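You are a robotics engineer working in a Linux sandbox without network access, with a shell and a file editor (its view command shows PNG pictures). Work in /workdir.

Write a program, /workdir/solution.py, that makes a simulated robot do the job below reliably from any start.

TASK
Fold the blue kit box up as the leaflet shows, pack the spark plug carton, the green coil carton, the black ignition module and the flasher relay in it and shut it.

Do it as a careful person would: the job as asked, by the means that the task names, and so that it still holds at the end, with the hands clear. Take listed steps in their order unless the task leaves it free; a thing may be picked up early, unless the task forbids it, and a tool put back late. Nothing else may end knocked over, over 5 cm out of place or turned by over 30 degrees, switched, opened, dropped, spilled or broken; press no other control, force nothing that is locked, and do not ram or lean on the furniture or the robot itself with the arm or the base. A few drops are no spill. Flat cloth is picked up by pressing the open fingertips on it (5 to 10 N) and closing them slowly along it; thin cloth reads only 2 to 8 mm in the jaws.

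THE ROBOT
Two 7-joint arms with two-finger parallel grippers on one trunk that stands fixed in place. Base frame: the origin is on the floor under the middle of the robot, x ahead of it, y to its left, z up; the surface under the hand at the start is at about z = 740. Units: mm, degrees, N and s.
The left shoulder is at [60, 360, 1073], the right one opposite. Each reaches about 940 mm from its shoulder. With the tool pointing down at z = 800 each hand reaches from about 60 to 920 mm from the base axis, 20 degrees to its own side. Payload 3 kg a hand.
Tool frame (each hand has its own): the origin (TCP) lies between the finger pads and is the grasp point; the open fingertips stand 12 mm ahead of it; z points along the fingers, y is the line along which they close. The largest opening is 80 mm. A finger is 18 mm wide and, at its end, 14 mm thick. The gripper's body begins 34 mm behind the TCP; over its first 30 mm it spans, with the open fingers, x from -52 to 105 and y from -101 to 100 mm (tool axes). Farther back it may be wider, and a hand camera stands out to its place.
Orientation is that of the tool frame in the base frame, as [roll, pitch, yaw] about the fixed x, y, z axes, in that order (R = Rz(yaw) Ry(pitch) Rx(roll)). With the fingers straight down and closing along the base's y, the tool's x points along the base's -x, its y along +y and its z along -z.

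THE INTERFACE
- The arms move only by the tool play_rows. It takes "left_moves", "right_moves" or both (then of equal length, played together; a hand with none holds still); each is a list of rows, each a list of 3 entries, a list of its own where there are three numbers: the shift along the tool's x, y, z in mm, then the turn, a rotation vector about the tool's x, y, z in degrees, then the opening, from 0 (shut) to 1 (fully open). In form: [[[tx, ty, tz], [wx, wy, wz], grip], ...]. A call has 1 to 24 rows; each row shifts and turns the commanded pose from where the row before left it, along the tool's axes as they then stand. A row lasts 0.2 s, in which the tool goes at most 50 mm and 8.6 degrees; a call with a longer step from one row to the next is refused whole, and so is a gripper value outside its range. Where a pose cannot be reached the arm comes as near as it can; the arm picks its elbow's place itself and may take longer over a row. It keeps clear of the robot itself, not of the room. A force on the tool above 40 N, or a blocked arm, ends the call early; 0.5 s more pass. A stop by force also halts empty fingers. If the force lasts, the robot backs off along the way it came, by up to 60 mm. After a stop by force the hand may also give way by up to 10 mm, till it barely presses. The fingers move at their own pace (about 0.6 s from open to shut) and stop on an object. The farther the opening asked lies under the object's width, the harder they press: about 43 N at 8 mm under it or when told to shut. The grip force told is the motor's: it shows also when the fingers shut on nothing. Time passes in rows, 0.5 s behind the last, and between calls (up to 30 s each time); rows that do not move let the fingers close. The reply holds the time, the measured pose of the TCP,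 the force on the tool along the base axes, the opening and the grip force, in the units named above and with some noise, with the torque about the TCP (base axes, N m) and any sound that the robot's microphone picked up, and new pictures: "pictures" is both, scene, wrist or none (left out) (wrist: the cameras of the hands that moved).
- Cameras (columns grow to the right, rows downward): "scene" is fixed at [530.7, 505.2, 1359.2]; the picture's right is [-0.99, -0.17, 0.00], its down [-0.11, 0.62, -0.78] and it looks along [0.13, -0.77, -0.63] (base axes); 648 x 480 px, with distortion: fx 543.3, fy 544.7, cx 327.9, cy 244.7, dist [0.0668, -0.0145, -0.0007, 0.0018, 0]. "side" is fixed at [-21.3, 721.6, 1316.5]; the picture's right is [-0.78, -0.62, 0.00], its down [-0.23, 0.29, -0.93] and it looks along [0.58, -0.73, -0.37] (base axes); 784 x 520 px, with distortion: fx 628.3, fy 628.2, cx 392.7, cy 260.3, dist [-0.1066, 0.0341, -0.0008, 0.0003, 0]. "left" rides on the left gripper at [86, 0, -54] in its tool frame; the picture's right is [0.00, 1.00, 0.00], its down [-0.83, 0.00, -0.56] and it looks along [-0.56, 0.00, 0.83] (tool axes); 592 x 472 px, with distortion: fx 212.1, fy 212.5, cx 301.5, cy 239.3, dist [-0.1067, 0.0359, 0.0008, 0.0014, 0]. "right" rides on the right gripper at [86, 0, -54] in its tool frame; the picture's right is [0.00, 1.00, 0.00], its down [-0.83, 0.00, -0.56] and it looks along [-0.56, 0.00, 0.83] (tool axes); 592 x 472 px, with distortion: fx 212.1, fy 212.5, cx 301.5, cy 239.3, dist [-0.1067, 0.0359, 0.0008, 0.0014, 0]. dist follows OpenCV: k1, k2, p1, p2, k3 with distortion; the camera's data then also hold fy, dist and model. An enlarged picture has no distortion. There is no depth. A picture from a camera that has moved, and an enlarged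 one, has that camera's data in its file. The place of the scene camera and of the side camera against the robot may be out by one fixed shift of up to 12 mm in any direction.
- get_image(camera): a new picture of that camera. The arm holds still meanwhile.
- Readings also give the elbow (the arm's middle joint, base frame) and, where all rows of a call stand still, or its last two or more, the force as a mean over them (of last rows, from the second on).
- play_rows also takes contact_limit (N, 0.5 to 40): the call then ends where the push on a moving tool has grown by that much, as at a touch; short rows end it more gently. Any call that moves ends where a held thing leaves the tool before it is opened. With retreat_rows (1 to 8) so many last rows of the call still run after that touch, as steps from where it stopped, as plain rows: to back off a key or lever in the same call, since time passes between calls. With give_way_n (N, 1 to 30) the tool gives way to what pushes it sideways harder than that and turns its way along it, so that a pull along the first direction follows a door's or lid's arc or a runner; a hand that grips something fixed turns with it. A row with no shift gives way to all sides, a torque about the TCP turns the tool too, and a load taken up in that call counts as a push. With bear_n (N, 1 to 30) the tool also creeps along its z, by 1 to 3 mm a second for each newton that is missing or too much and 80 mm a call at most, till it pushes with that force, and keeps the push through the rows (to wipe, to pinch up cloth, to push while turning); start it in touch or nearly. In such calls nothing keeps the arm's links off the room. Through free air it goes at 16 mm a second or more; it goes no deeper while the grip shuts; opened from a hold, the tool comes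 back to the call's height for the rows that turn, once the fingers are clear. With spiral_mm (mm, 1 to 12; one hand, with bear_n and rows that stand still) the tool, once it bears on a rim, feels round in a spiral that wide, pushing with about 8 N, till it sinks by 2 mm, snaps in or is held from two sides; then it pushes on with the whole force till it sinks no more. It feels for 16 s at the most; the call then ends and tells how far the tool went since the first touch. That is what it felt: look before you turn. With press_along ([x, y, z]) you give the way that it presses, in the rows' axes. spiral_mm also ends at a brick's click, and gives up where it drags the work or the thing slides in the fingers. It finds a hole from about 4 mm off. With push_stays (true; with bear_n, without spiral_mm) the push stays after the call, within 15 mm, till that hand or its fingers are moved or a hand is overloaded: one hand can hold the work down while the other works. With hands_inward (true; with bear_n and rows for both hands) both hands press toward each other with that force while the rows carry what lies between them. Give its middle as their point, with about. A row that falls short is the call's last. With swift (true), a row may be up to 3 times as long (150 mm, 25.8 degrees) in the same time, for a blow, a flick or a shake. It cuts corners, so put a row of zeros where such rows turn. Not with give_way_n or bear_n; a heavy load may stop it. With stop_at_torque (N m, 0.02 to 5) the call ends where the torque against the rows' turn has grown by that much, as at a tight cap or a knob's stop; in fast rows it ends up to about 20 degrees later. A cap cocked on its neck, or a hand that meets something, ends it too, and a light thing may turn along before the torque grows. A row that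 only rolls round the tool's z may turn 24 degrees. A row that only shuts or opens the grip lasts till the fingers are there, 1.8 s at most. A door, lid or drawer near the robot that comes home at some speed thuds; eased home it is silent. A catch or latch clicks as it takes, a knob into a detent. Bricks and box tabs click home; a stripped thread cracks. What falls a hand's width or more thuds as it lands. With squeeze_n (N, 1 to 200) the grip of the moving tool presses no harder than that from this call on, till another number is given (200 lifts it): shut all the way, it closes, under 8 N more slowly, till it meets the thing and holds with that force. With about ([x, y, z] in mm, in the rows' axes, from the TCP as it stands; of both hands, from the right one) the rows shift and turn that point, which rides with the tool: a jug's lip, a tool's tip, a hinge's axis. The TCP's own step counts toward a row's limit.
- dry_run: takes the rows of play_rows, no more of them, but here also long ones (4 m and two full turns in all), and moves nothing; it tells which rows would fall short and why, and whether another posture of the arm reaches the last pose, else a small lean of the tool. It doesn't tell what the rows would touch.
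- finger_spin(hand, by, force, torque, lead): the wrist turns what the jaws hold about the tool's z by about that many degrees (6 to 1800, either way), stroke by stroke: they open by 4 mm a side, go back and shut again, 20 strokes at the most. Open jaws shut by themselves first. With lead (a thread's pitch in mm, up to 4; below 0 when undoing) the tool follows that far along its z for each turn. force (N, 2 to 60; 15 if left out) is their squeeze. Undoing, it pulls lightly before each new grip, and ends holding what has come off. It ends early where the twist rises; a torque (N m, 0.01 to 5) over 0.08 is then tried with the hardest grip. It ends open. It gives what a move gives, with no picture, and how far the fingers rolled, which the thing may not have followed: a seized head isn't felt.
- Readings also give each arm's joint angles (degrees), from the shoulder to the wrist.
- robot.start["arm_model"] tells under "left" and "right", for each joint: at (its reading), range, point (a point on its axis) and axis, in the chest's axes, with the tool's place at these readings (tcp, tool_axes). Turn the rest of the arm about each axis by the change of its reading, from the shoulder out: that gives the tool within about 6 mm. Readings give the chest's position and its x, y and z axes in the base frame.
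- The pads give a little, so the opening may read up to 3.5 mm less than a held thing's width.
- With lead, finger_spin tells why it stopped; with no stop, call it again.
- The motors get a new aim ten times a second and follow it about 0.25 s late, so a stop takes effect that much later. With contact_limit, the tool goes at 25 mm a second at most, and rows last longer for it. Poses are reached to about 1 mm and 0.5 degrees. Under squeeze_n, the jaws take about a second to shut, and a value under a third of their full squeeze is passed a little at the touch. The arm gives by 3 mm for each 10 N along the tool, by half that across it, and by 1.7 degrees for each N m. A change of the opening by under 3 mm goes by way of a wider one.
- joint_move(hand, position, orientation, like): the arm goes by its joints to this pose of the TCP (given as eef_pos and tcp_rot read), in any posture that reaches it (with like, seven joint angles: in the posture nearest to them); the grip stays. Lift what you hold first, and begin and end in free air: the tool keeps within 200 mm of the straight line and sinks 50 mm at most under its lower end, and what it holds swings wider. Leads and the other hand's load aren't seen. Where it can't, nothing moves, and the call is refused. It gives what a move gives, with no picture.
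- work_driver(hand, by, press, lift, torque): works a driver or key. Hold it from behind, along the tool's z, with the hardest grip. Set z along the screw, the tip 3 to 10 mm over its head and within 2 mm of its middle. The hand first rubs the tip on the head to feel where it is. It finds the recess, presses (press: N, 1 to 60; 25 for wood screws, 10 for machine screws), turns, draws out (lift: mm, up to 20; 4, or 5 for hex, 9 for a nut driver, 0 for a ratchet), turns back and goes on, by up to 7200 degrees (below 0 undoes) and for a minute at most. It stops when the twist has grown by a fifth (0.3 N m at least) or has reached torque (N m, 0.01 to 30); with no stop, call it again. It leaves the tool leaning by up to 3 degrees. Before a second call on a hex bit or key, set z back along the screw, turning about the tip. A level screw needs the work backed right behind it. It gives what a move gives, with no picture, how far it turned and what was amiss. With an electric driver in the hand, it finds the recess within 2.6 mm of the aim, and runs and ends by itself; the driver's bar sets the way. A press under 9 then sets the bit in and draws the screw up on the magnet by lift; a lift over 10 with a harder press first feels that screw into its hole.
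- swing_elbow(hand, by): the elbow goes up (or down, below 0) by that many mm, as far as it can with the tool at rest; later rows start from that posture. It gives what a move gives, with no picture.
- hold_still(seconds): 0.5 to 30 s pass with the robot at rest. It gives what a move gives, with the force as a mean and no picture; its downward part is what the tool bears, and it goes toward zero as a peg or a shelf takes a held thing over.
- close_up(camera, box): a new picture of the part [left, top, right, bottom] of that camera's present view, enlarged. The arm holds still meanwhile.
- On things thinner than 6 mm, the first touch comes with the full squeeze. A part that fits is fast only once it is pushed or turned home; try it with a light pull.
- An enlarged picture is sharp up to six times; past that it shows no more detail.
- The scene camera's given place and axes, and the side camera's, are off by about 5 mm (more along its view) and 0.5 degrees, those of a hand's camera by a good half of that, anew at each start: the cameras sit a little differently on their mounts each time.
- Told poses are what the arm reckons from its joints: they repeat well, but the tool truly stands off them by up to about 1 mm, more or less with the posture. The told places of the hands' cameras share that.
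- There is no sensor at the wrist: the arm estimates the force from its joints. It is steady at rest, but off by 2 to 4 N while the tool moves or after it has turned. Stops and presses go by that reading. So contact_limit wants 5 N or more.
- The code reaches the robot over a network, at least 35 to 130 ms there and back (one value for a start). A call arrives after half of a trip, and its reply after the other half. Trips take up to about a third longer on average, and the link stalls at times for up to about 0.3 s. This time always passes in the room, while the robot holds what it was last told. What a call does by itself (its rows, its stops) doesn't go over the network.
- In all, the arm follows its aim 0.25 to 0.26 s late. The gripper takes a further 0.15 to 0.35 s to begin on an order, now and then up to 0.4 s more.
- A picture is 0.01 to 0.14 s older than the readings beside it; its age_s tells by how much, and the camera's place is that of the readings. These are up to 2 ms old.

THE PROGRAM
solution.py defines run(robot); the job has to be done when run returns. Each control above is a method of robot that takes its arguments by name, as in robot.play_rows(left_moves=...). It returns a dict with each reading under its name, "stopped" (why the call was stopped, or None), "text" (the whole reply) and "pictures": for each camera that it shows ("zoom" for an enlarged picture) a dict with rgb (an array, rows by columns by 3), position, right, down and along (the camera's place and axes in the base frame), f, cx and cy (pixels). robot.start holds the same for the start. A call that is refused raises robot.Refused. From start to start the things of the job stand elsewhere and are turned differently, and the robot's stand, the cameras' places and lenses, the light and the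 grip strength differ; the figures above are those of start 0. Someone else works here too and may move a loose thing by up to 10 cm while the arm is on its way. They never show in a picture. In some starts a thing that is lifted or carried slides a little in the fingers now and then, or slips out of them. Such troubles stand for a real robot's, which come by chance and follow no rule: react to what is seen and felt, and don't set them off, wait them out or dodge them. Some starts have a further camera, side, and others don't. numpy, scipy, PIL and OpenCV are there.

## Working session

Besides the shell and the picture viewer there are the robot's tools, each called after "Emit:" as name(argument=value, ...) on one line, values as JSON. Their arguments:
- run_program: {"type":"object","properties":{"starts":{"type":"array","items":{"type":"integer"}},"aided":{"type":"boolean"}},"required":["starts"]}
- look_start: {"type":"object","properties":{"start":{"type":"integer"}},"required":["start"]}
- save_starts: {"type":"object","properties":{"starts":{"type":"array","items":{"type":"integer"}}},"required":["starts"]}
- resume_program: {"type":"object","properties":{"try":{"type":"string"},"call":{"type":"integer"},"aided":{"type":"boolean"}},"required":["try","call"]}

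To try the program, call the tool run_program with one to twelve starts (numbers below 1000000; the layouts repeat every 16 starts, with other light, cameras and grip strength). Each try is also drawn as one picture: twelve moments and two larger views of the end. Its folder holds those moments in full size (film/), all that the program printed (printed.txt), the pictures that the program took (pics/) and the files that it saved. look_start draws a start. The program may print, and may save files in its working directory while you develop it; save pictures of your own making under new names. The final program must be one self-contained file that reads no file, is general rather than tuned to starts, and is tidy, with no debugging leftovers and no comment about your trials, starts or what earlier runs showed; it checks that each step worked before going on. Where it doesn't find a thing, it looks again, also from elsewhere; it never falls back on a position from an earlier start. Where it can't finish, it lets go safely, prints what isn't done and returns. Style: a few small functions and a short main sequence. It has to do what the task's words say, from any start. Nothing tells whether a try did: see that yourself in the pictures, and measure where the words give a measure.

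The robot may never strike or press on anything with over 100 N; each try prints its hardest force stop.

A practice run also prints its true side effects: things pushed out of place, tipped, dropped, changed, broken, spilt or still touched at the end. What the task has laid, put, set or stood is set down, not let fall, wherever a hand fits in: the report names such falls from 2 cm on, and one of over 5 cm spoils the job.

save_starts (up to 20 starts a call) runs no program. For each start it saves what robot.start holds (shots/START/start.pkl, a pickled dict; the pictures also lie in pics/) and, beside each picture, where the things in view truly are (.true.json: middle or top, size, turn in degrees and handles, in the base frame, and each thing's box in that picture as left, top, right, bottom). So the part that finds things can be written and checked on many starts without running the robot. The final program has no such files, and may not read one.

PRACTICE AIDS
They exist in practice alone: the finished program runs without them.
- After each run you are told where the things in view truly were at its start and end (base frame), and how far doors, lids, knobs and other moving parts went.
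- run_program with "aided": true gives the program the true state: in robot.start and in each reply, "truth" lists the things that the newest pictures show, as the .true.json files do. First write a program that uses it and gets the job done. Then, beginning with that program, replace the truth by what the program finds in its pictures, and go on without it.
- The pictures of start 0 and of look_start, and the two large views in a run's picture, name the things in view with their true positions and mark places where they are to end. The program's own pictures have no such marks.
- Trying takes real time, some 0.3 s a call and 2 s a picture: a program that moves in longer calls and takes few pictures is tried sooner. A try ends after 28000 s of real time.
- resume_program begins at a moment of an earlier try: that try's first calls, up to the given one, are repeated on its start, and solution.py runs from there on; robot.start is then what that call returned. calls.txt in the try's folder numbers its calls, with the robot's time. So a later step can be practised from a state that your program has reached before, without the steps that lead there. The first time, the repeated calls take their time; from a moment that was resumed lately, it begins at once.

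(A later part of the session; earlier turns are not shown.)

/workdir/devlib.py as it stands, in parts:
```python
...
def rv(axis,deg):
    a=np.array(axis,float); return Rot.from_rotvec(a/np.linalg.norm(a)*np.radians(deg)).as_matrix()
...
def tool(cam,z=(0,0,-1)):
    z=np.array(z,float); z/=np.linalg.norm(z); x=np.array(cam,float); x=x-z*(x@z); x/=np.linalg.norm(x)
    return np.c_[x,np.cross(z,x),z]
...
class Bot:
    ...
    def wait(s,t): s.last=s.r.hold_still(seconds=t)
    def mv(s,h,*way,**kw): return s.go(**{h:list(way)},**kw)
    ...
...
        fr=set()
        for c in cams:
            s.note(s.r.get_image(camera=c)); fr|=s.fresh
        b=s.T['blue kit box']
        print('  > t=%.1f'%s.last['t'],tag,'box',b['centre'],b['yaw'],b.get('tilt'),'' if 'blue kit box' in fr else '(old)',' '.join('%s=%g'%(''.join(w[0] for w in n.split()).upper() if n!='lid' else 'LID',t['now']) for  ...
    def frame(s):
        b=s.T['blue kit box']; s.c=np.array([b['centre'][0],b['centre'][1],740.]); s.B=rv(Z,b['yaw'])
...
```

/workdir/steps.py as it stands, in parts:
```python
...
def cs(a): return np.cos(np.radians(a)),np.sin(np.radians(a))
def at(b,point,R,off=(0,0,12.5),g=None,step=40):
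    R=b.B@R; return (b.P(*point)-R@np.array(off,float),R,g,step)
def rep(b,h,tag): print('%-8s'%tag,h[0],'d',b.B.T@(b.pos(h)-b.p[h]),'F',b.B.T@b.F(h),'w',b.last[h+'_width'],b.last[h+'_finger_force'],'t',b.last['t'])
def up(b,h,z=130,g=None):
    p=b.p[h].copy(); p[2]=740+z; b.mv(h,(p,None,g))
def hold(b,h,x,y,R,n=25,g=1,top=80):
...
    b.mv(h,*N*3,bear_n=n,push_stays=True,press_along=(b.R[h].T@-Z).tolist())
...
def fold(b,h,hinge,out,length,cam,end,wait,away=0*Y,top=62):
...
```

```bash
cd /workdir && ls && cat mk lg lp && cat devlib.py
```

```text
cam.py
devlib.py
exp.py
exp_rock.py
lg
lp
mk
mont.py
pics
runs
shots
solution.py
start0
steps.py
tr.py
#!/bin/bash
cd /workdir; cat devlib.py steps.py exp.py > solution.py; python3 -c "import solution"
#!/bin/bash
d=$(ls -d /workdir/runs/*|tail -1); echo $d; cut -c1-${1:-220} $d/log.txt
#!/bin/bash
d=$(ls -d /workdir/runs/*|tail -1); python3 /workdir/mont.py /workdir/pics/a.png ${2:-3} ${3:-1} $(ls $d/pics/*.png | tail -${1:-3})
import numpy as np, pickle
from scipy.spatial.transform import Rotation as Rot, Slerp
np.set_printoptions(precision=1,suppress=True,linewidth=200)
def rv(axis,deg):
    a=np.array(axis,float); return Rot.from_rotvec(a/np.linalg.norm(a)*np.radians(deg)).as_matrix()
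X,Y,Z=np.eye(3)
def tool(cam,z=(0,0,-1)):
    z=np.array(z,float); z/=np.linalg.norm(z); x=np.array(cam,float); x=x-z*(x@z); x/=np.linalg.norm(x)
    return np.c_[x,np.cross(z,x),z]
BOXES=[((-26,-104,-130),(26,104,-34)),((-53,-20,-88),(-26,20,-44)),((78,-18,-88),(112,18,-48)),((26,-8,-105),(80,8,-70)),((-14,-26,-34),(14,26,-6)),((-9,-14,-6),(9,14,12.5))]
def hand_pts(g):
    out=[]
    for k,(lo,hi) in enumerate(BOXES):
        G=np.stack(np.meshgrid(*[np.linspace(a,b,max(2,int((b-a)/10))) for a,b in zip(lo,hi)]),-1).reshape(-1,3)
        if k>3: G[:,1]+=np.sign(G[:,1])*40*g
        out.append(G)
    return np.concatenate(out)
def hand_gap(a,b):
    if np.linalg.norm(a[0]-b[0])>380: return 99
    Q=(hand_pts(a[2])@a[1].T+a[0]-b[0])@b[1]
    return min(np.linalg.norm(Q-np.clip(Q,np.array(lo)-Y*40*b[2]*(k>3),np.array(hi)+Y*40*b[2]*(k>3)),axis=1).min() for k,(lo,hi) in enumerate(BOXES))
class Short(Exception): pass
class Bot:
    def __init__(s,robot):
        s.r=robot; s.last=robot.start; s.p={}; s.R={}; s.g={}; s.T={}
        for h in ('left','right'):
            s.sync(h); s.g[h]=min(1,max(0,s.last[h+'_width']/80))
            if s.g[h]<.04: s.g[h]=0
        s.note(robot.start)
    def note(s,r):
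        tr=r.get('truth')
        if tr:
            if isinstance(tr,dict): tr=tr.get('things',tr)
            s.fresh=set()
            for t in tr:
                n=t['name'].replace('blue kit box ',''); s.T[n]=t; s.fresh.add(n)
    def sync(s,h):
        s.p[h]=np.array(s.last[h+'_eef_pos'],float); s.R[h]=Rot.from_euler('xyz',s.last[h+'_tcp_rot'],degrees=True).as_matrix()
    def pos(s,h): return np.array(s.last[h+'_eef_pos'])
    def F(s,h): return np.array(s.last[h+'_ft_force'])
    def rows(s,h,way,step,turn):
        p,R,g=s.p[h],s.R[h],s.g[h]; out=[]
        for w in way:
            q=p if w[0] is None else np.array(w[0],float); Q=w[1] if len(w)>1 and w[1] is not None else R; g=w[2] if len(w)>2 and w[2] is not None else g
            st=w[3] if len(w)>3 else step
            d=Rot.from_matrix(R.T@Q).as_rotvec(); n=max(1,int(np.ceil(max(np.linalg.norm(q-p)/st,np.degrees(np.linalg.norm(d))/turn)-1e-6)))
            for k in range(1,n+1): out.append((p+(q-p)*k/n,R@Rot.from_rotvec(d*k/n).as_matrix(),g))
            p,R=q,Q
        return out
    def go(s,left=None,right=None,step=40,turn=8,**kw):
        for h,w in (('left',left),('right',right)):
            if w and np.linalg.norm(s.F(h))<4:
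                d=s.pos(h)-s.p[h]; s.p[h]=s.p[h]+d-np.clip(d,-.8,.8)
                Rm=Rot.from_euler('xyz',s.last[h+'_tcp_rot'],degrees=True).as_matrix(); d=Rot.from_matrix(s.R[h].T@Rm).as_rotvec(); s.R[h]=s.R[h]@Rot.from_rotvec(d-np.clip(d,-.007,.007)).as_matrix()
        P={h:s.rows(h,w,step,turn) for h,w in (('left',left),('right',right)) if w}
        n=max(len(v) for v in P.values())
        for v in P.values(): v+= [v[-1]]*(n-len(v))
        gp=[hand_gap(*[P[h][i] if h in P else (s.p[h],s.R[h],s.g[h]) for h in ('left','right')]) for i in range(n)]
        if min(gp)<8: print('   HANDS gap',min(gp),'row',np.argmin(gp),'of',n)
        if min(gp)<1: raise Short()
        for i in range(0,n,24):
            a={}
            for h,v in P.items():
                a[h+'_moves']=m=[]
                for p,R,g in v[i:i+24]:
                    m.append([(s.R[h].T@(p-s.p[h])).tolist(),Rot.from_matrix(s.R[h].T@R).as_rotvec(degrees=True).tolist(),float(g)])
                    s.p[h],s.R[h],s.g[h]=p,R,g
            s.last=s.r.play_rows(**a,**kw); s.note(s.last)
            if s.last['stopped']:
                print('   STOP',list(P),s.last['stopped'][:70])
                for h in P: s.sync(h)
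                if 'contact_limit' not in kw: raise Short()
                return s.last['stopped']
            extra=[l for l in s.last['text'].split('\n') if not l.startswith(('t:','left_','right_','chest','left joints','right joints','stops so'))]
            if extra: print('   TXT',[e[:200] for e in extra])
            if 'out of reach' in s.last['text'] or 'bear_n' in kw or 'give_way_n' in kw:
                for h in P: s.sync(h)
                if 'out of reach' in s.last['text']: raise Short()
    def grip(s,h,g,**kw):
        s.last=s.r.play_rows(**{h+'_moves':[[[0,0,0],[0,0,0],g]]},**kw); s.g[h]=g
    def wait(s,t): s.last=s.r.hold_still(seconds=t)
    def mv(s,h,*way,**kw): return s.go(**{h:list(way)},**kw)
    def st(s,tag=''):
        print('%-10s t=%.1f'%(tag,s.last['t']),*['| %s %s d%s F%s w%.1f'%(h[0],s.pos(h),s.pos(h)-s.p[h],s.F(h),s.last[h+'_width']) for h in ('left','right')])
    def look(s,tag='',cams=('scene','left','right')):
        fr=set()
        for c in cams:
            s.note(s.r.get_image(camera=c)); fr|=s.fresh
        b=s.T['blue kit box']
        print('  > t=%.1f'%s.last['t'],tag,'box',b['centre'],b['yaw'],b.get('tilt'),'' if 'blue kit box' in fr else '(old)',' '.join('%s=%g'%(''.join(w[0] for w in n.split()).upper() if n!='lid' else 'LID',t['now']) for n,t in sorted(s.T.items()) if 'now' in t and n in fr and abs(t['now'])>.5))
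    def frame(s):
        b=s.T['blue kit box']; s.c=np.array([b['centre'][0],b['centre'][1],740.]); s.B=rv(Z,b['yaw'])
    def P(s,x,y,z): return s.c+s.B@np.array([x,y,z],float)
import builtins
def print(*a):
    with open('log.txt','a') as f: builtins.print(*a,file=f)
def run(robot):
    try: main(Bot(robot))
    except Short: print('SHORT')
```

```bash
cd /workdir && cat steps.py && cat exp.py && cat cam.py tr.py
```

```text
L,Rr='left','right'; N=[(None,)]
def cs(a): return np.cos(np.radians(a)),np.sin(np.radians(a))
def at(b,point,R,off=(0,0,12.5),g=None,step=40):
    R=b.B@R; return (b.P(*point)-R@np.array(off,float),R,g,step)
def rep(b,h,tag): print('%-8s'%tag,h[0],'d',b.B.T@(b.pos(h)-b.p[h]),'F',b.B.T@b.F(h),'w',b.last[h+'_width'],b.last[h+'_finger_force'],'t',b.last['t'])
def up(b,h,z=130,g=None):
    p=b.p[h].copy(); p[2]=740+z; b.mv(h,(p,None,g))
def hold(b,h,x,y,R,n=25,g=1,top=80):
    b.mv(h,at(b,(x,y,top),R,g=g),at(b,(x,y,20),R),at(b,(x,y,5),R,step=8))
    b.mv(h,*N*3,bear_n=n,push_stays=True,press_along=(b.R[h].T@-Z).tolist())
def place(b,goal=(590,-110)):
    for k in range(4):
        b.frame(); d=np.r_[goal,740]-b.c; yaw=b.T['blue kit box']['yaw']; da=(180-yaw+180)%360-180
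        if np.linalg.norm(d)<8 and abs(da)<3: break
        hold(b,Rr,0,60,tool(X),7,top=40)
        b.c=b.c+1.45*d; b.B=rv(Z,yaw+1.45*da)
        p=at(b,(0,60,0),tool(X)); p[0][2]=b.p[Rr][2]
        b.mv(Rr,p[:2],step=8,turn=3,bear_n=7); up(b,Rr,40); b.look('placed')
def lift(b,h,hinge,out,length,cam,end,wait,table=True,rend=40,away=0*Y):
    hinge=np.array(hinge,float); ax=np.cross(out,Z); R0=tool(cam)
    off=np.abs(R0.T@out)@[9,14,0]*(R0.T@-out)+[0,0,12.5]
    def P(u,z,lean=0,step=40): return at(b,hinge+u*out+z*Z+away*(z>60),rv(ax,lean)@R0,off,0,step)
    b.mv(h,P(length+6,65),P(length+6,20,8*table))
    if table:
        for over,top in ((0,5),(1.2,5),(2.4,6),(3.6,8),(3.6,21)):
            r=length-over
            b.mv(h,P(r+6,2,8,8),P(r+5,-2,8,2),P(r,-2,8,2.5),*[P(r*cs(a)[0],r*cs(a)[1],8,3) for a in (0,top/3,top*2/3,top)],P(r+6,r*cs(top)[1],8,6)); b.look('stroke',('right',))
        b.mv(h,P(length+6,0,0,8))
        drop=0; a0=8
    else:
        b.mv(h,P(length+6,-7,0,10)); a0=0
    r=length-4
    way=[P(r*cs(a0)[0],length*cs(a0)[1]-6.5,0,4)]
    for a in range(a0+4,90,4):
        r=length-4*np.clip((60-a)/40,0,1); way.append(P(r*cs(a)[0]+.75*cs(a)[1],r*cs(a)[1]-6.5))
    for a in np.linspace(92,end,10):
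        r=np.interp(a,[90,end],[length-7,rend]); way.append(P(r*cs(a)[0]+.75*cs(a)[1],.75+r*cs(a)[1]-.75*cs(a)[0]))
    b.mv(h,*way[:12]); rep(b,h,'mid'); b.mv(h,*way[12:]); rep(b,h,'over'); b.look('over')
    b.last=b.r.hold_still(seconds=wait)
    b.mv(h,*way[:-11:-2],P(20,length-7),P(20,65)); b.look('free'); b.frame()
def sides(b):
    b.mv(Rr,at(b,(100,120,70),tool(X),g=0))
    hold(b,L,0,-108,tool(X),28); b.look(); b.frame()
    lift(b,Rr,(86,50,0),X,52.5,X,148,15,False,away=80*Y)
    lift(b,Rr,(-86,50,0),-X,52.5,X,148,15,away=80*Y)
def ear(b,h,sx,sy,cam,end=154,wait=8):
    hinge=np.array([86*sx,72*sy,0]); r=45 if sy<0 else 43
    def P(a,z,g,step=40):
        Q=rv(Z,a*sx*sy); return at(b,hinge+Q@[0,r*sy,z],Q@tool(cam),g=g,step=step)
    b.mv(h,P(0,110,.5),P(0,36,.5,20)); b.grip(h,0,squeeze_n=20); rep(b,h,'pinch')
    b.mv(h,*[P(a,36,0) for a in np.linspace(0,end,21)[1:]]); rep(b,h,'bent'); print(b.last[h+'_joint angles']); b.look('bent')
    b.last=b.r.hold_still(seconds=wait)
    b.mv(h,*[P(a,36,0) for a in np.linspace(end,88,10)[1:]],P(88,36,.3),P(88,110,.3)); b.look('free'); b.frame()
def front(b):
    h=L; hinge=np.array((-12,-74.5,0)); out=-Y; ax=np.cross(out,Z); R0=tool(-Y); off=[-9,0,12.5]
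    def P(u,z,lean=0,step=40): return at(b,hinge+u*out+z*Z,rv(ax,lean)@R0,off,0,step)
    def K(t,f,r=56): return 52*np.array(cs(t))+r*np.array(cs(t+f))
    b.mv(h,P(115,90),P(115,20),P(114,4,4,8),P(113,-1.5,4,2),P(104.5,-1.5,4,2.5),*N,squeeze_n=200); rep(b,h,'edge')
    b.mv(h,*[P(*K(t,f,52.5),4,4) for t,f in ((1,6),(3,14),(7,20),(12,22),(20,22),(28,20),(36,18),(44,16))]); rep(b,h,'first'); b.look('first')
    b.mv(h,P(120,75)); b.look('set')
    w=30
    def P(u,z,step=40,w=w): return at(b,hinge+u*out+z*Z,tool(X),(0,-w/2-14,12.5),w/80,step)
    b.mv(h,P(115,70),P(115,12))
    b.mv(h,*[P(*(K(t,f,54)-[0,12]),6) for t,f in ((15,0),(17,14),(22,28),(30,30),(40,30),(50,30),(60,30))]); rep(b,h,'second'); b.look('second')
    b.mv(h,*[P(*(K(t,f,r)+[0,dz]),6) for t,f,r,dz in ((70,30,42,0),(80,30,40,0),(90,30,40,0),(90,50,40,2),(90,70,40,3),(90,90,40,4))]); rep(b,h,'90'); b.look('90')
    for z in (45,35,26):
        b.mv(h,P(-41,z,4)); rep(b,h,str(z)); b.look()
    for w in (24,18,13,8,4):
        b.mv(h,P(1.5-w-14,26,4,w),*N*4,squeeze_n=40); rep(b,h,'w%d'%w); b.look()
    b.grip(h,0); rep(b,h,'shut'); b.look()
    b.grip(h,.3); up(b,h,100); b.look('free')
def fold(b,h,hinge,out,length,cam,end,wait,away=0*Y,top=62):
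    hinge=np.array(hinge,float); ax=np.cross(out,Z); R0=tool(cam)
    off=9*(R0.T@-out)+[0,0,12.5]
    def P(u,z,lean=0,step=40): return at(b,hinge+u*out+z*Z+away*(z>60),rv(ax,lean)@R0,off,0,step)
    r=length-3.5
    b.mv(h,P(length+7,top),P(length+7,20),P(length+6,4,0,8),P(length+6,-1.5,0,2),P(r,-1.5,0,2.5),*N,squeeze_n=200); rep(b,h,'edge')
    b.mv(h,*[P(r*cs(a)[0],r*cs(a)[1],0,4) for a in range(0,49,4)]); rep(b,h,'first'); b.look('first',(h,))
    b.mv(h,P(length+4,r*.74,0,12),P(length+6,2,0,12)); b.look('set',(h,))
    way=[P((length-2)*cs(a)[0]+.75*cs(a)[1],(length-2)*cs(a)[1]-8,0,6) for a in range(14,90,6)]
    for a in np.linspace(92,end,10):
        r=length-11; way.append(P(r*cs(a)[0]+.75*cs(a)[1],.75+r*cs(a)[1]-.75*cs(a)[0]))
    b.mv(h,*way[:6]); rep(b,h,'mid'); b.mv(h,*way[6:]); rep(b,h,'over'); b.look('over',(h,))
    b.wait(wait)
    b.mv(h,*way[:-11:-2],P(20,length-7),P(20,top)); b.look('free'); b.frame()
def back_ear(b,sx,end=154,wait=12):
    h=Rr; R=rv(X,-15)@tool(Y); hinge=np.array([86*sx,72,36.]); r=44
    def P(a,dz=0,step=10):
        d=np.array([-sx*cs(a)[1],cs(a)[0],0]); n=np.array([sx*cs(a)[0],cs(a)[1],0])
        corner=np.array([14*sx*(1 if a<90 else -1),9*np.clip(a/10,-1,1),0])
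        return at(b,hinge+dz*Z+r*d+n*(.75+np.abs(n)@[14,9,0]),R,g=0,step=step)
    b.mv(h,P(-25,35,40),P(-25,0,20),*[P(a) for a in np.linspace(-10,end,16)]); rep(b,h,'ear'); b.look('bent',(h,))
    b.wait(wait); b.mv(h,P(130),P(105),P(80),P(80,35,20)); b.look('free',(h,))
def main(b):
    b.look(); b.frame()
    R=rv(X,20)@tool(-Y)
    b.mv(L,at(b,(0,-73,75),R,g=1),at(b,(0,-73,56),R,step=8)); b.mv(L,*N*4,bear_n=15,push_stays=True,press_along=(b.R[L].T@-Z).tolist()); rep(b,L,'hold')
    back_ear(b,1); back_ear(b,-1)
    b.mv(Rr,at(b,(135,260,70),tool(X)))
    up(b,L,90); hold(b,L,0,44,tool(X)); b.look(); b.frame()
    fold(b,Rr,(83,238,0),X,45,X,155,15,away=45*Y)
    fold(b,Rr,(-83,238,0),-X,45,X,155,15,away=45*Y)
    fold(b,Rr,(0,269,0),Y,45,Y,165,15)
import numpy as np, cv2
def project(pic,P):
    d=np.asarray(P,float)-pic['position']; z=d@np.asarray(pic['along']); x=d@np.asarray(pic['right'])/z; y=d@np.asarray(pic['down'])/z
    k=pic.get('dist')
    if k is not None:
        r=x*x+y*y; s=1+k[0]*r+k[1]*r*r+k[4]*r**3
        x,y=x*s+2*k[2]*x*y+k[3]*(r+2*x*x),y*s+k[2]*(r+2*y*y)+2*k[3]*x*y
    return np.stack([pic['cx']+pic['f']*x,pic['cy']+pic.get('fy',pic['f'])*y],-1)
def ortho(pic,o,u,v,ur,vr,res):
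    U,V=np.meshgrid(np.arange(*ur,res),np.arange(*vr,res))
    q=project(pic,np.asarray(o)+U[...,None]*np.asarray(u)+V[...,None]*np.asarray(v)).astype(np.float32)
    return cv2.remap(pic['rgb'],q[...,0],q[...,1],cv2.INTER_LINEAR)
def grid(im,ur,vr,res,d):
    im=np.ascontiguousarray(im); o=im.copy()
    for u in range(int(np.ceil(ur[0]/d))*d,ur[1],d):
        x=int(round((u-ur[0])/res)); cv2.line(o,(x,0),(x,im.shape[0]),(255,255,255),1)
    for v in range(int(np.ceil(vr[0]/d))*d,vr[1],d):
        y=int(round((v-vr[0])/res)); cv2.line(o,(0,y),(im.shape[1],y),(255,255,255),1)
    o=cv2.addWeighted(o,.3,im,.7,0)
    for u in range(int(np.ceil(ur[0]/d))*d,ur[1],d): cv2.putText(o,str(u),(int((u-ur[0])/res)-10,12),0,.4,(255,255,0),1)
    for v in range(int(np.ceil(vr[0]/d))*d,vr[1],d): cv2.putText(o,str(v),(0,int((v-vr[0])/res)+4),0,.4,(255,255,0),1)
    return o
import json,glob,pickle
def truth(s):
    T={}
    for f in sorted(glob.glob(f'shots/{s}/pics/*.true.json')):
        for t in json.load(open(f))['things']:
            t=dict(t); t.pop('box',None); T[t['name']]=t
    return T
def start(s): return pickle.load(open(f'shots/{s}/start.pkl','rb'))
```

```bash
cd /workdir && ./lg 250 && ls runs | tail -8 && ls runs/034_start8 runs/034_start8/film && tail -5 runs/034_start8/calls.txt && ls pics | head -80
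```

```text
/workdir/runs/034_start8
  > t=235.1  box [598.0, -109.0, 741.0] 179.0 0  FW=89.5 IW=90.3 LFE=89.6 LS=89.2 RFE=89.6 RS=89.2 WT=88.9
hold     l d [0. 0. 0.] F [ 3.  -2.6 14.8] w 79.8 0.1 t 238.6
ear      r d [ 0.2 -0.2  0. ] F [2.6 1.3 1.1] w 0.0 28.1 t 245.1
  > t=245.1 bent box [598.0, -109.0, 741.0] 179.0 0  FW=90.5 IW=90.3 LBE=-8.2 LFE=90.2 LS=89.2 RBE=153.6 RS=89.2 WT=88.9
  > t=259.9 free box [599.0, -110.0, 741.0] 179.0 0  FW=90.5 IW=90.2 LFE=90.2 LS=89.2 RBE=91.9 RS=89.2 WT=89
ear      r d [ 0.7 -0.7  0.2] F [3.6 0.9 1. ] w 0.0 27.9 t 266.6
  > t=266.6 bent box [599.0, -110.0, 741.0] 179.0 0  FW=90.5 IW=90.2 LBE=151.4 LS=89.2 RBE=91.8 RFE=90.2 RS=89.2 WT=89
  > t=281.4 free box [599.0, -110.0, 741.0] 179.0 0  FW=90.4 IW=90.2 LBE=90.2 LFE=90 LS=89.2 RBE=91.8 RFE=90 RS=89.2 WT=89
  > t=290.1  box [600.0, -111.0, 741.0] 179.0 0  FW=89.5 IW=90.2 LBE=90.2 LS=89.2 RBE=91.8 RFE=89.6 RS=89.2 WT=89
edge     r d [ 1.2 -0.4  0.7] F [3.2 1.7 0.5] w 0.0 28.0 t 293.7
first    r d [0.8 0.2 0.8] F [4.1 2.3 1. ] w 0.0 28.4 t 296.8
  > t=296.8 first box [603.0, -112.0, 741.0] -180.0 0  FW=89.5 IW=90.2 LBE=90.2 LS=89.2 LID=3.4 RBE=91.8 RLW=34 RS=89.2 WT=89
  > t=298.4 set box [603.0, -112.0, 741.0] -180.0 0  FW=89.5 IW=90.2 LBE=90.2 LS=89.2 RBE=91.8 RLW=11.2 RS=89.2 WT=89
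mid      r d [-0.1 -0.7  0.9] F [-0.3  1.1  0.1] w 0.0 28.1 t 300.4
   HANDS gap 7.426292713966674 row 16 of 17
over     r d [ 0.3 -1.   0.3] F [-0.5  0.9  0.4] w 0.0 28.1 t 304.4
  > t=304.4 over box [603.0, -112.0, 741.0] -180.0 0  FW=89.5 IW=90.2 LBE=90.2 LS=89.2 RBE=91.8 RLW=11.2 RS=89.2
   HANDS gap 7.426292713966674 row 0 of 8
  > t=322.1 free box [603.0, -112.0, 741.0] -180.0 0  FW=89.5 IW=90.2 LBE=90.2 LS=89.2 RBE=91.8 RLW=11.2 RS=89.2 WT=89
edge     r d [-2.  -0.2  1.7] F [-4.5  1.2  1.4] w 0.0 28.1 t 326.9
first    r d [-0.9  0.5  0.9] F [-2.9  1.4 -0.5] w 0.0 28.1 t 330.0
  > t=330.0 first box [602.0, -113.0, 741.0] 179.0 0  FW=89.5 IW=90.2 LBE=90.2 LLW=40 LS=89.2 LID=1.6 RBE=91.8 RS=89.2 WT=89
  > t=331.6 set box [602.0, -113.0, 741.0] 179.0 0  FW=89.5 IW=90.2 LBE=90.2 LLW=15.5 LS=89.2 RBE=91.8 RS=89.2 WT=89
mid      r d [-1.5 -0.9  1.2] F [-4.5 -0.7  1.8] w 0.0 27.6 t 333.6
   STOP ['right'] stopped in row 17 (right hand): the force on the tool passed its limit
SHORT
027_start8
028_start8
029_start8
030_start8
031_start8
032_start8
033_start8
034_start8
runs/034_start8:
calls.txt
film
film.png
log.txt
pics
printed.txt
solution.py

runs/034_start8/film:
00_234s.png
01_235s.png
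02_235s.png
03_258s.png
04_279s.png
05_279s.png
06_290s.png
07_290s.png
08_320s.png
09_322s.png
10_322s.png
11_337s.png
215 330.1 s get_image
216 331.6 s play_rows
217 331.7 s get_image
218 333.6 s play_rows
219 337.4 s play_rows
a.png
b.png
m_scene0.png
m_scene1.png
```

View /workdir/start0/pics/000_scene.png

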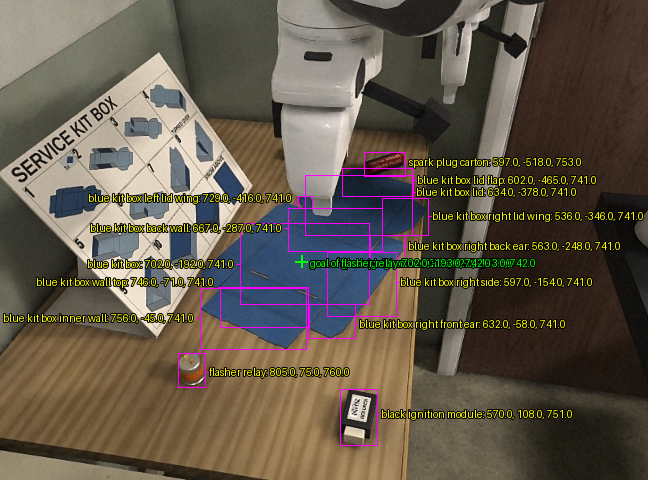

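View /workdir/runs/034_start8/film.png

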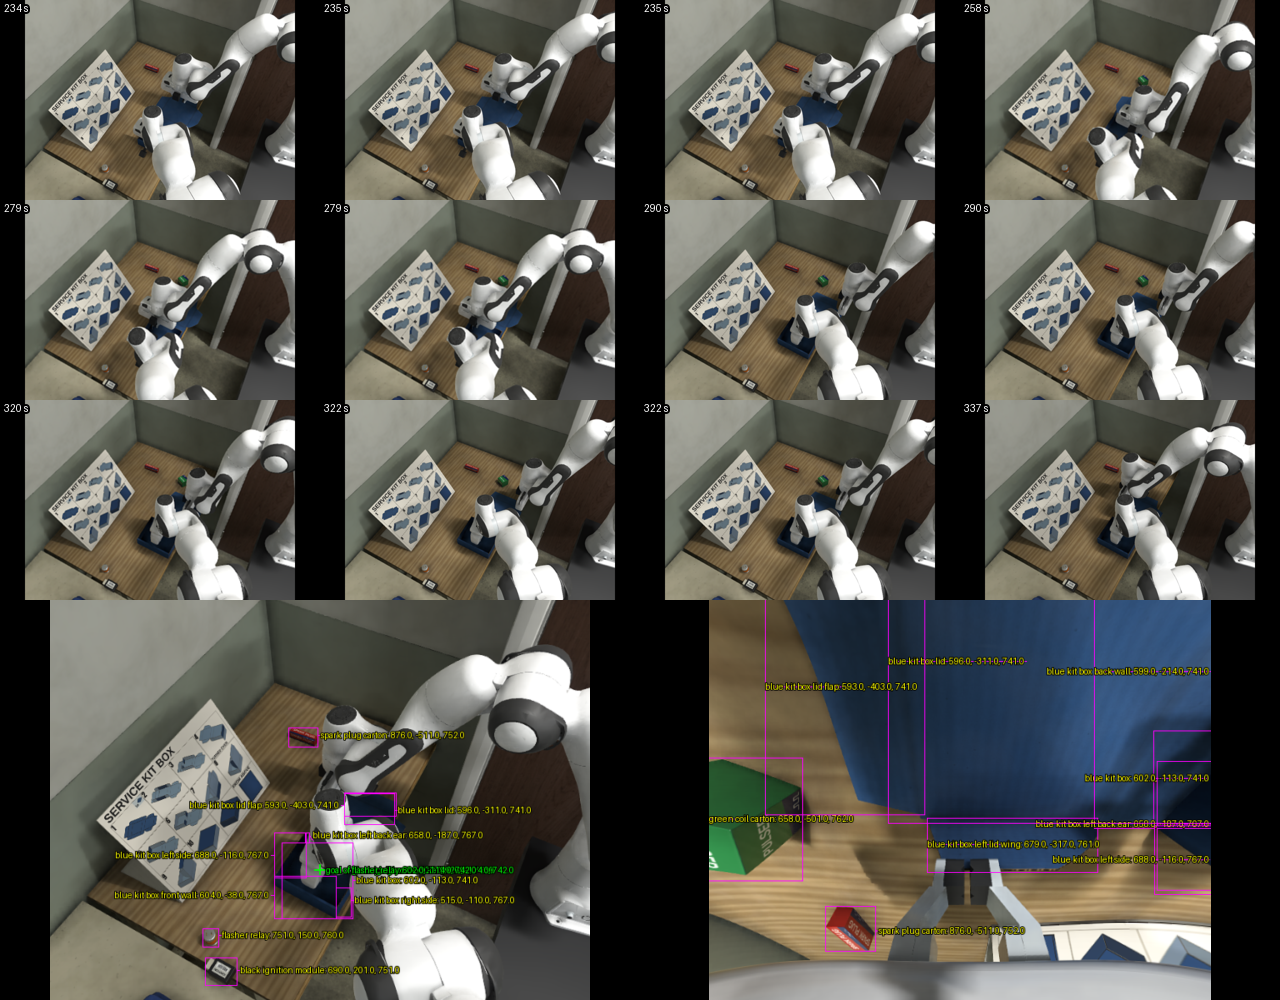

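```bash
cd /workdir && cut -c1-250 runs/033_start8/log.txt; cat runs/033_start8/calls.txt | tail -50; tail -30 runs/033_start8/solution.py; cat runs/033_start8/printed.txt | head -30
```

```text
  > t=235.1  box [598.0, -109.0, 741.0] 179.0 0  FW=89.5 IW=90.3 LFE=89.6 LS=89.2 RFE=89.6 RS=89.2 WT=88.9
hold     l d [0. 0. 0.] F [ 3.  -2.6 14.8] w 79.8 0.1 t 238.6
ear      r d [0.9 0.1 1.1] F [3.1 0.8 1.2] w 0.0 28.3 t 245.3
  > t=245.3 bent box [598.0, -109.0, 741.0] 179.0 0  FW=90.5 IW=90.3 LBE=-8.2 LFE=90.2 LS=89.2 RBE=157.3 RS=89.2 WT=88.9
  > t=260.0 free box [599.0, -110.0, 741.0] 179.0 0  FW=90.5 IW=90.2 LFE=90.3 LS=89.2 RBE=93.9 RS=89.2 WT=89
ear      r d [ 0.3 -0.8  0.3] F [3.7 0.1 0.4] w 0.0 27.9 t 266.8
  > t=266.8 bent box [599.0, -110.0, 741.0] 179.0 0  FW=90.5 IW=90.2 LBE=-28.9 LFE=90.2 LS=89.2 RBE=93.9 RFE=90.1 RS=89.2 WT=89
  > t=281.5 free box [599.0, -110.0, 741.0] 179.0 0  FW=90.2 IW=90.2 LBE=-28.9 LS=89.2 RBE=93.9 RFE=90 RS=89.2 WT=89
  > t=288.8  box [599.0, -111.0, 745.0] 180.0 3  BW=3.1 IW=90.2 LBE=-28.5 LS=89 RBE=93.8 RS=89.2
edge     r d [2.7 0.7 0.3] F [6.5 2.4 1.4] w 0.0 28.0 t 292.3
first    r d [ 2.1 -0.1  0.5] F [ 3.5  1.6 -0.5] w 0.0 27.7 t 295.5
  > t=295.5 first box [599.0, -111.0, 746.0] -179.0 4  BW=3.6 FW=89.5 LBE=-28.2 LS=89 RBE=93.8 RLW=43.5 RS=89.2
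  > t=297.1 set box [599.0, -111.0, 746.0] -179.0 4  BW=3.6 FW=89.5 LBE=-28.2 LS=89 RBE=93.8 RLW=16.9 RS=89.2
mid      r d [ 0.2 -0.5  1.1] F [4.3 1.5 0.3] w 0.0 27.7 t 299.1
over     r d [-0.7 -0.8  1.2] F [0.2 2.3 2.3] w 0.0 28.0 t 303.1
  > t=303.1 over box [599.0, -111.0, 746.0] -179.0 4  BW=3.6 FW=89.5 LBE=-28.2 LS=89.1 RBE=93.9 RLW=151.6 RS=89.2
  > t=320.8 free box [599.0, -111.0, 746.0] -179.0 4  BW=3.7 FW=89.5 LBE=-28.2 LS=89.1 RBE=93.9 RLW=90.5 RS=89.2
edge     r d [-1.4 -0.2  1.5] F [-3.4  1.7  1. ] w 0.0 27.7 t 325.5
first    r d [-0.9 -0.1  1.1] F [-4.6  2.7  1.6] w 0.0 27.9 t 328.7
  > t=328.7 first box [600.0, -111.0, 746.0] -180.0 4  BW=3.7 FW=89.5 LBE=-28.3 LLW=45.8 LS=89.1 RBE=94 RLW=90.5 RS=89.2
  > t=330.4 set box [600.0, -111.0, 746.0] -180.0 4  BW=3.7 FW=89.5 LBE=-28.3 LLW=18.9 LS=89.1 RBE=94 RLW=90.5 RS=89.2
   HANDS gap 7.741410454014649 row 6 of 7
mid      r d [-1.5 -0.4  1. ] F [-4.5  1.9  0.4] w 0.0 27.8 t 332.4
   TXT ['the right forearm leant on something, up to 14 N']
over     r d [-0.6 -0.6  0.9] F [ 0.3 -0.1  1.8] w 0.0 27.7 t 336.3
  > t=336.3 over box [600.0, -111.0, 746.0] -180.0 4  BW=3.7 FW=89.5 LBE=-28.4 LLW=151.7 LS=89.1 RBE=93.8 RLW=90.5 RS=89.2
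   STOP ['right'] stopped in row 7 (right hand): the arm was blocked; the commanded pose
SHORT
173 234.3 s play_rows
174 234.4 s get_image
175 235.1 s play_rows
176 235.2 s get_image
177 235.2 s get_image
178 235.3 s get_image
179 237.1 s play_rows
180 238.6 s play_rows
181 243.9 s play_rows
182 245.3 s play_rows
183 245.3 s get_image
184 257.9 s hold_still
185 260.0 s play_rows
186 260.1 s get_image
187 265.5 s play_rows
188 266.8 s play_rows
189 266.8 s get_image
190 279.4 s hold_still
191 281.5 s play_rows
192 281.6 s get_image
193 284.6 s play_rows
194 285.3 s play_rows
195 287.6 s play_rows
196 288.8 s play_rows
197 288.8 s get_image
198 288.9 s get_image
199 288.9 s get_image
200 292.3 s play_rows
201 295.5 s play_rows
202 295.5 s get_image
203 297.1 s play_rows
204 297.1 s get_image
205 299.1 s play_rows
206 303.1 s play_rows
207 303.1 s get_image
208 318.6 s hold_still
209 320.8 s play_rows
210 320.8 s get_image
211 320.9 s get_image
212 320.9 s get_image
213 325.5 s play_rows
214 328.7 s play_rows
215 328.8 s get_image
216 330.4 s play_rows
217 330.4 s get_image
218 332.4 s play_rows
219 336.3 s play_rows
220 336.4 s get_image
221 351.9 s hold_still
222 353.8 s play_rows
    off=9*(R0.T@-out)+[0,0,12.5]
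    def P(u,z,lean=0,step=40): return at(b,hinge+u*out+z*Z+away*(z>60),rv(ax,lean)@R0,off,0,step)
    r=length-3.5
    b.mv(h,P(length+7,top),P(length+7,20),P(length+6,4,0,8),P(length+6,-1.5,0,2),P(r,-1.5,0,2.5),*N,squeeze_n=200); rep(b,h,'edge')
    b.mv(h,*[P(r*cs(a)[0],r*cs(a)[1],0,4) for a in range(0,49,4)]); rep(b,h,'first'); b.look('first',(h,))
    b.mv(h,P(length+4,r*.74,0,12),P(length+6,2,0,12)); b.look('set',(h,))
    way=[P((length-2)*cs(a)[0]+.75*cs(a)[1],(length-2)*cs(a)[1]-8,0,6) for a in range(14,90,6)]
    for a in np.linspace(92,end,10):
        r=length-11; way.append(P(r*cs(a)[0]+.75*cs(a)[1],.75+r*cs(a)[1]-.75*cs(a)[0]))
    b.mv(h,*way[:6]); rep(b,h,'mid'); b.mv(h,*way[6:]); rep(b,h,'over'); b.look('over',(h,))
    b.wait(wait)
    b.mv(h,*way[:-11:-2],P(20,length-7),P(20,top)); b.look('free'); b.frame()
def back_ear(b,sx,end=157,wait=12):
    h=Rr; R=rv(X,-15)@tool(Y); hinge=np.array([86*sx,72,36.]); r=44
    def P(a,dz=0,step=10):
        d=np.array([-sx*cs(a)[1],cs(a)[0],0]); n=np.array([sx*cs(a)[0],cs(a)[1],0])
        corner=np.array([14*sx*(1 if a<90 else -1),9*np.clip(a/10,-1,1),0])
        return at(b,hinge+r*d+n*(.75+np.abs(n)@[14,9,0]),R,g=0,step=step)
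    b.mv(h,P(-25,35,40),P(-25,0,20),*[P(a) for a in np.linspace(-10,end,16)]); rep(b,h,'ear'); b.look('bent',(h,))
    b.wait(wait); b.mv(h,P(130),P(105),P(80),P(80,35,20)); b.look('free',(h,))
def main(b):
    b.look(); b.frame()
    R=rv(X,20)@tool(-Y)
    b.mv(L,at(b,(0,-73,75),R,g=1),at(b,(0,-73,56),R,step=8)); b.mv(L,*N*4,bear_n=15,push_stays=True,press_along=(b.R[L].T@-Z).tolist()); rep(b,L,'hold')
    back_ear(b,1); back_ear(b,-1)
    b.mv(Rr,at(b,(135,260,70),tool(X)))
    up(b,L,90); hold(b,L,0,102,rv(X,8)@tool(-Y)); b.look(); b.frame()
    fold(b,Rr,(83,235,0),X,45,X,155,15,away=35*Y)
    fold(b,Rr,(-83,235,0),-X,45,X,155,15,away=35*Y)
    fold(b,Rr,(0,269,0),Y,45,Y,165,15)
```

```bash
cd /workdir && sed -n 186,198p runs/034_start8/calls.txt
python3 - <<'E'
import re
s=open('steps.py').read()
i=s.index('def fold('); j=s.index('def back_ear(')
s=s[:i]+'''def fold(b,h,hinge,out,length,R0,end,wait,away=0*Y,top=62,over=4):
    hinge=np.array(hinge,float)
    C=np.array([[i*9,j*14,12.5] for i in (-1,1) for j in (-1,1)])@R0.T
    low=C[C[:,2]<C[:,2].min()+.1].mean(0); low=low+out*((C@out).min()-low@out); off=R0.T@low
    def P(u,z,lean=0,step=40): return at(b,hinge+u*out+z*Z+away*(z>60),R0,off,0,step)
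    r=length-over
    b.mv(h,P(length+7,top),P(length+7,20),P(length+6,4,0,8),P(length+6,-1.5,0,2),P(r,-1.5,0,2.5),*N,squeeze_n=200); rep(b,h,'edge')
    b.mv(h,*[P(r*cs(a)[0],r*cs(a)[1],0,4) for a in range(0,53,4)]); rep(b,h,'first'); b.look('first',(h,))
    b.mv(h,P(length+4,r*.74,0,12),P(length+6,2,0,12)); b.look('set',(h,)); b.frame()
    way=[P((length-2)*cs(a)[0]+.75*cs(a)[1],(length-2)*cs(a)[1]-8,0,6) for a in range(14,90,6)]
    for a in np.linspace(92,end,10):
        r=length-11; way.append(P(r*cs(a)[0]+.75*cs(a)[1],.75+r*cs(a)[1]-.75*cs(a)[0]))
    b.mv(h,*way[:6]); rep(b,h,'mid'); b.mv(h,*way[6:]); rep(b,h,'over'); b.look('over',(h,))
    b.wait(wait)
    b.mv(h,*way[:-11:-2],P(20,length-7),P(20,top)); b.look('free'); b.frame()
'''+s[j:]
open('steps.py','w').write(s)
E
cat > exp.py <<'E'
def main(b):
    b.look(); b.frame()
    R=rv(X,-15)@tool(Y)
    b.mv(Rr,at(b,(135,250,70),R))
    up(b,L,90); hold(b,L,0,108,rv(X,5)@tool(-Y)); b.look(); b.frame()
    fold(b,Rr,(83,238,0),X,45,R,155,12)
    fold(b,Rr,(-83,238,0),-X,45,R,155,12)
    b.mv(Rr,at(b,(-50,320,70),tool(Y)))
    fold(b,Rr,(0,269,0),Y,45,tool(Y),170,15)
    up(b,L,100); b.look()
E
./mk
```

```text
186 259.9 s get_image
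187 265.3 s play_rows
188 266.6 s play_rows
189 266.7 s get_image
190 279.2 s hold_still
191 281.4 s play_rows
192 281.4 s get_image
193 284.5 s play_rows
194 285.2 s play_rows
195 289.0 s play_rows
196 290.1 s play_rows
197 290.2 s get_image
198 290.2 s get_image
```

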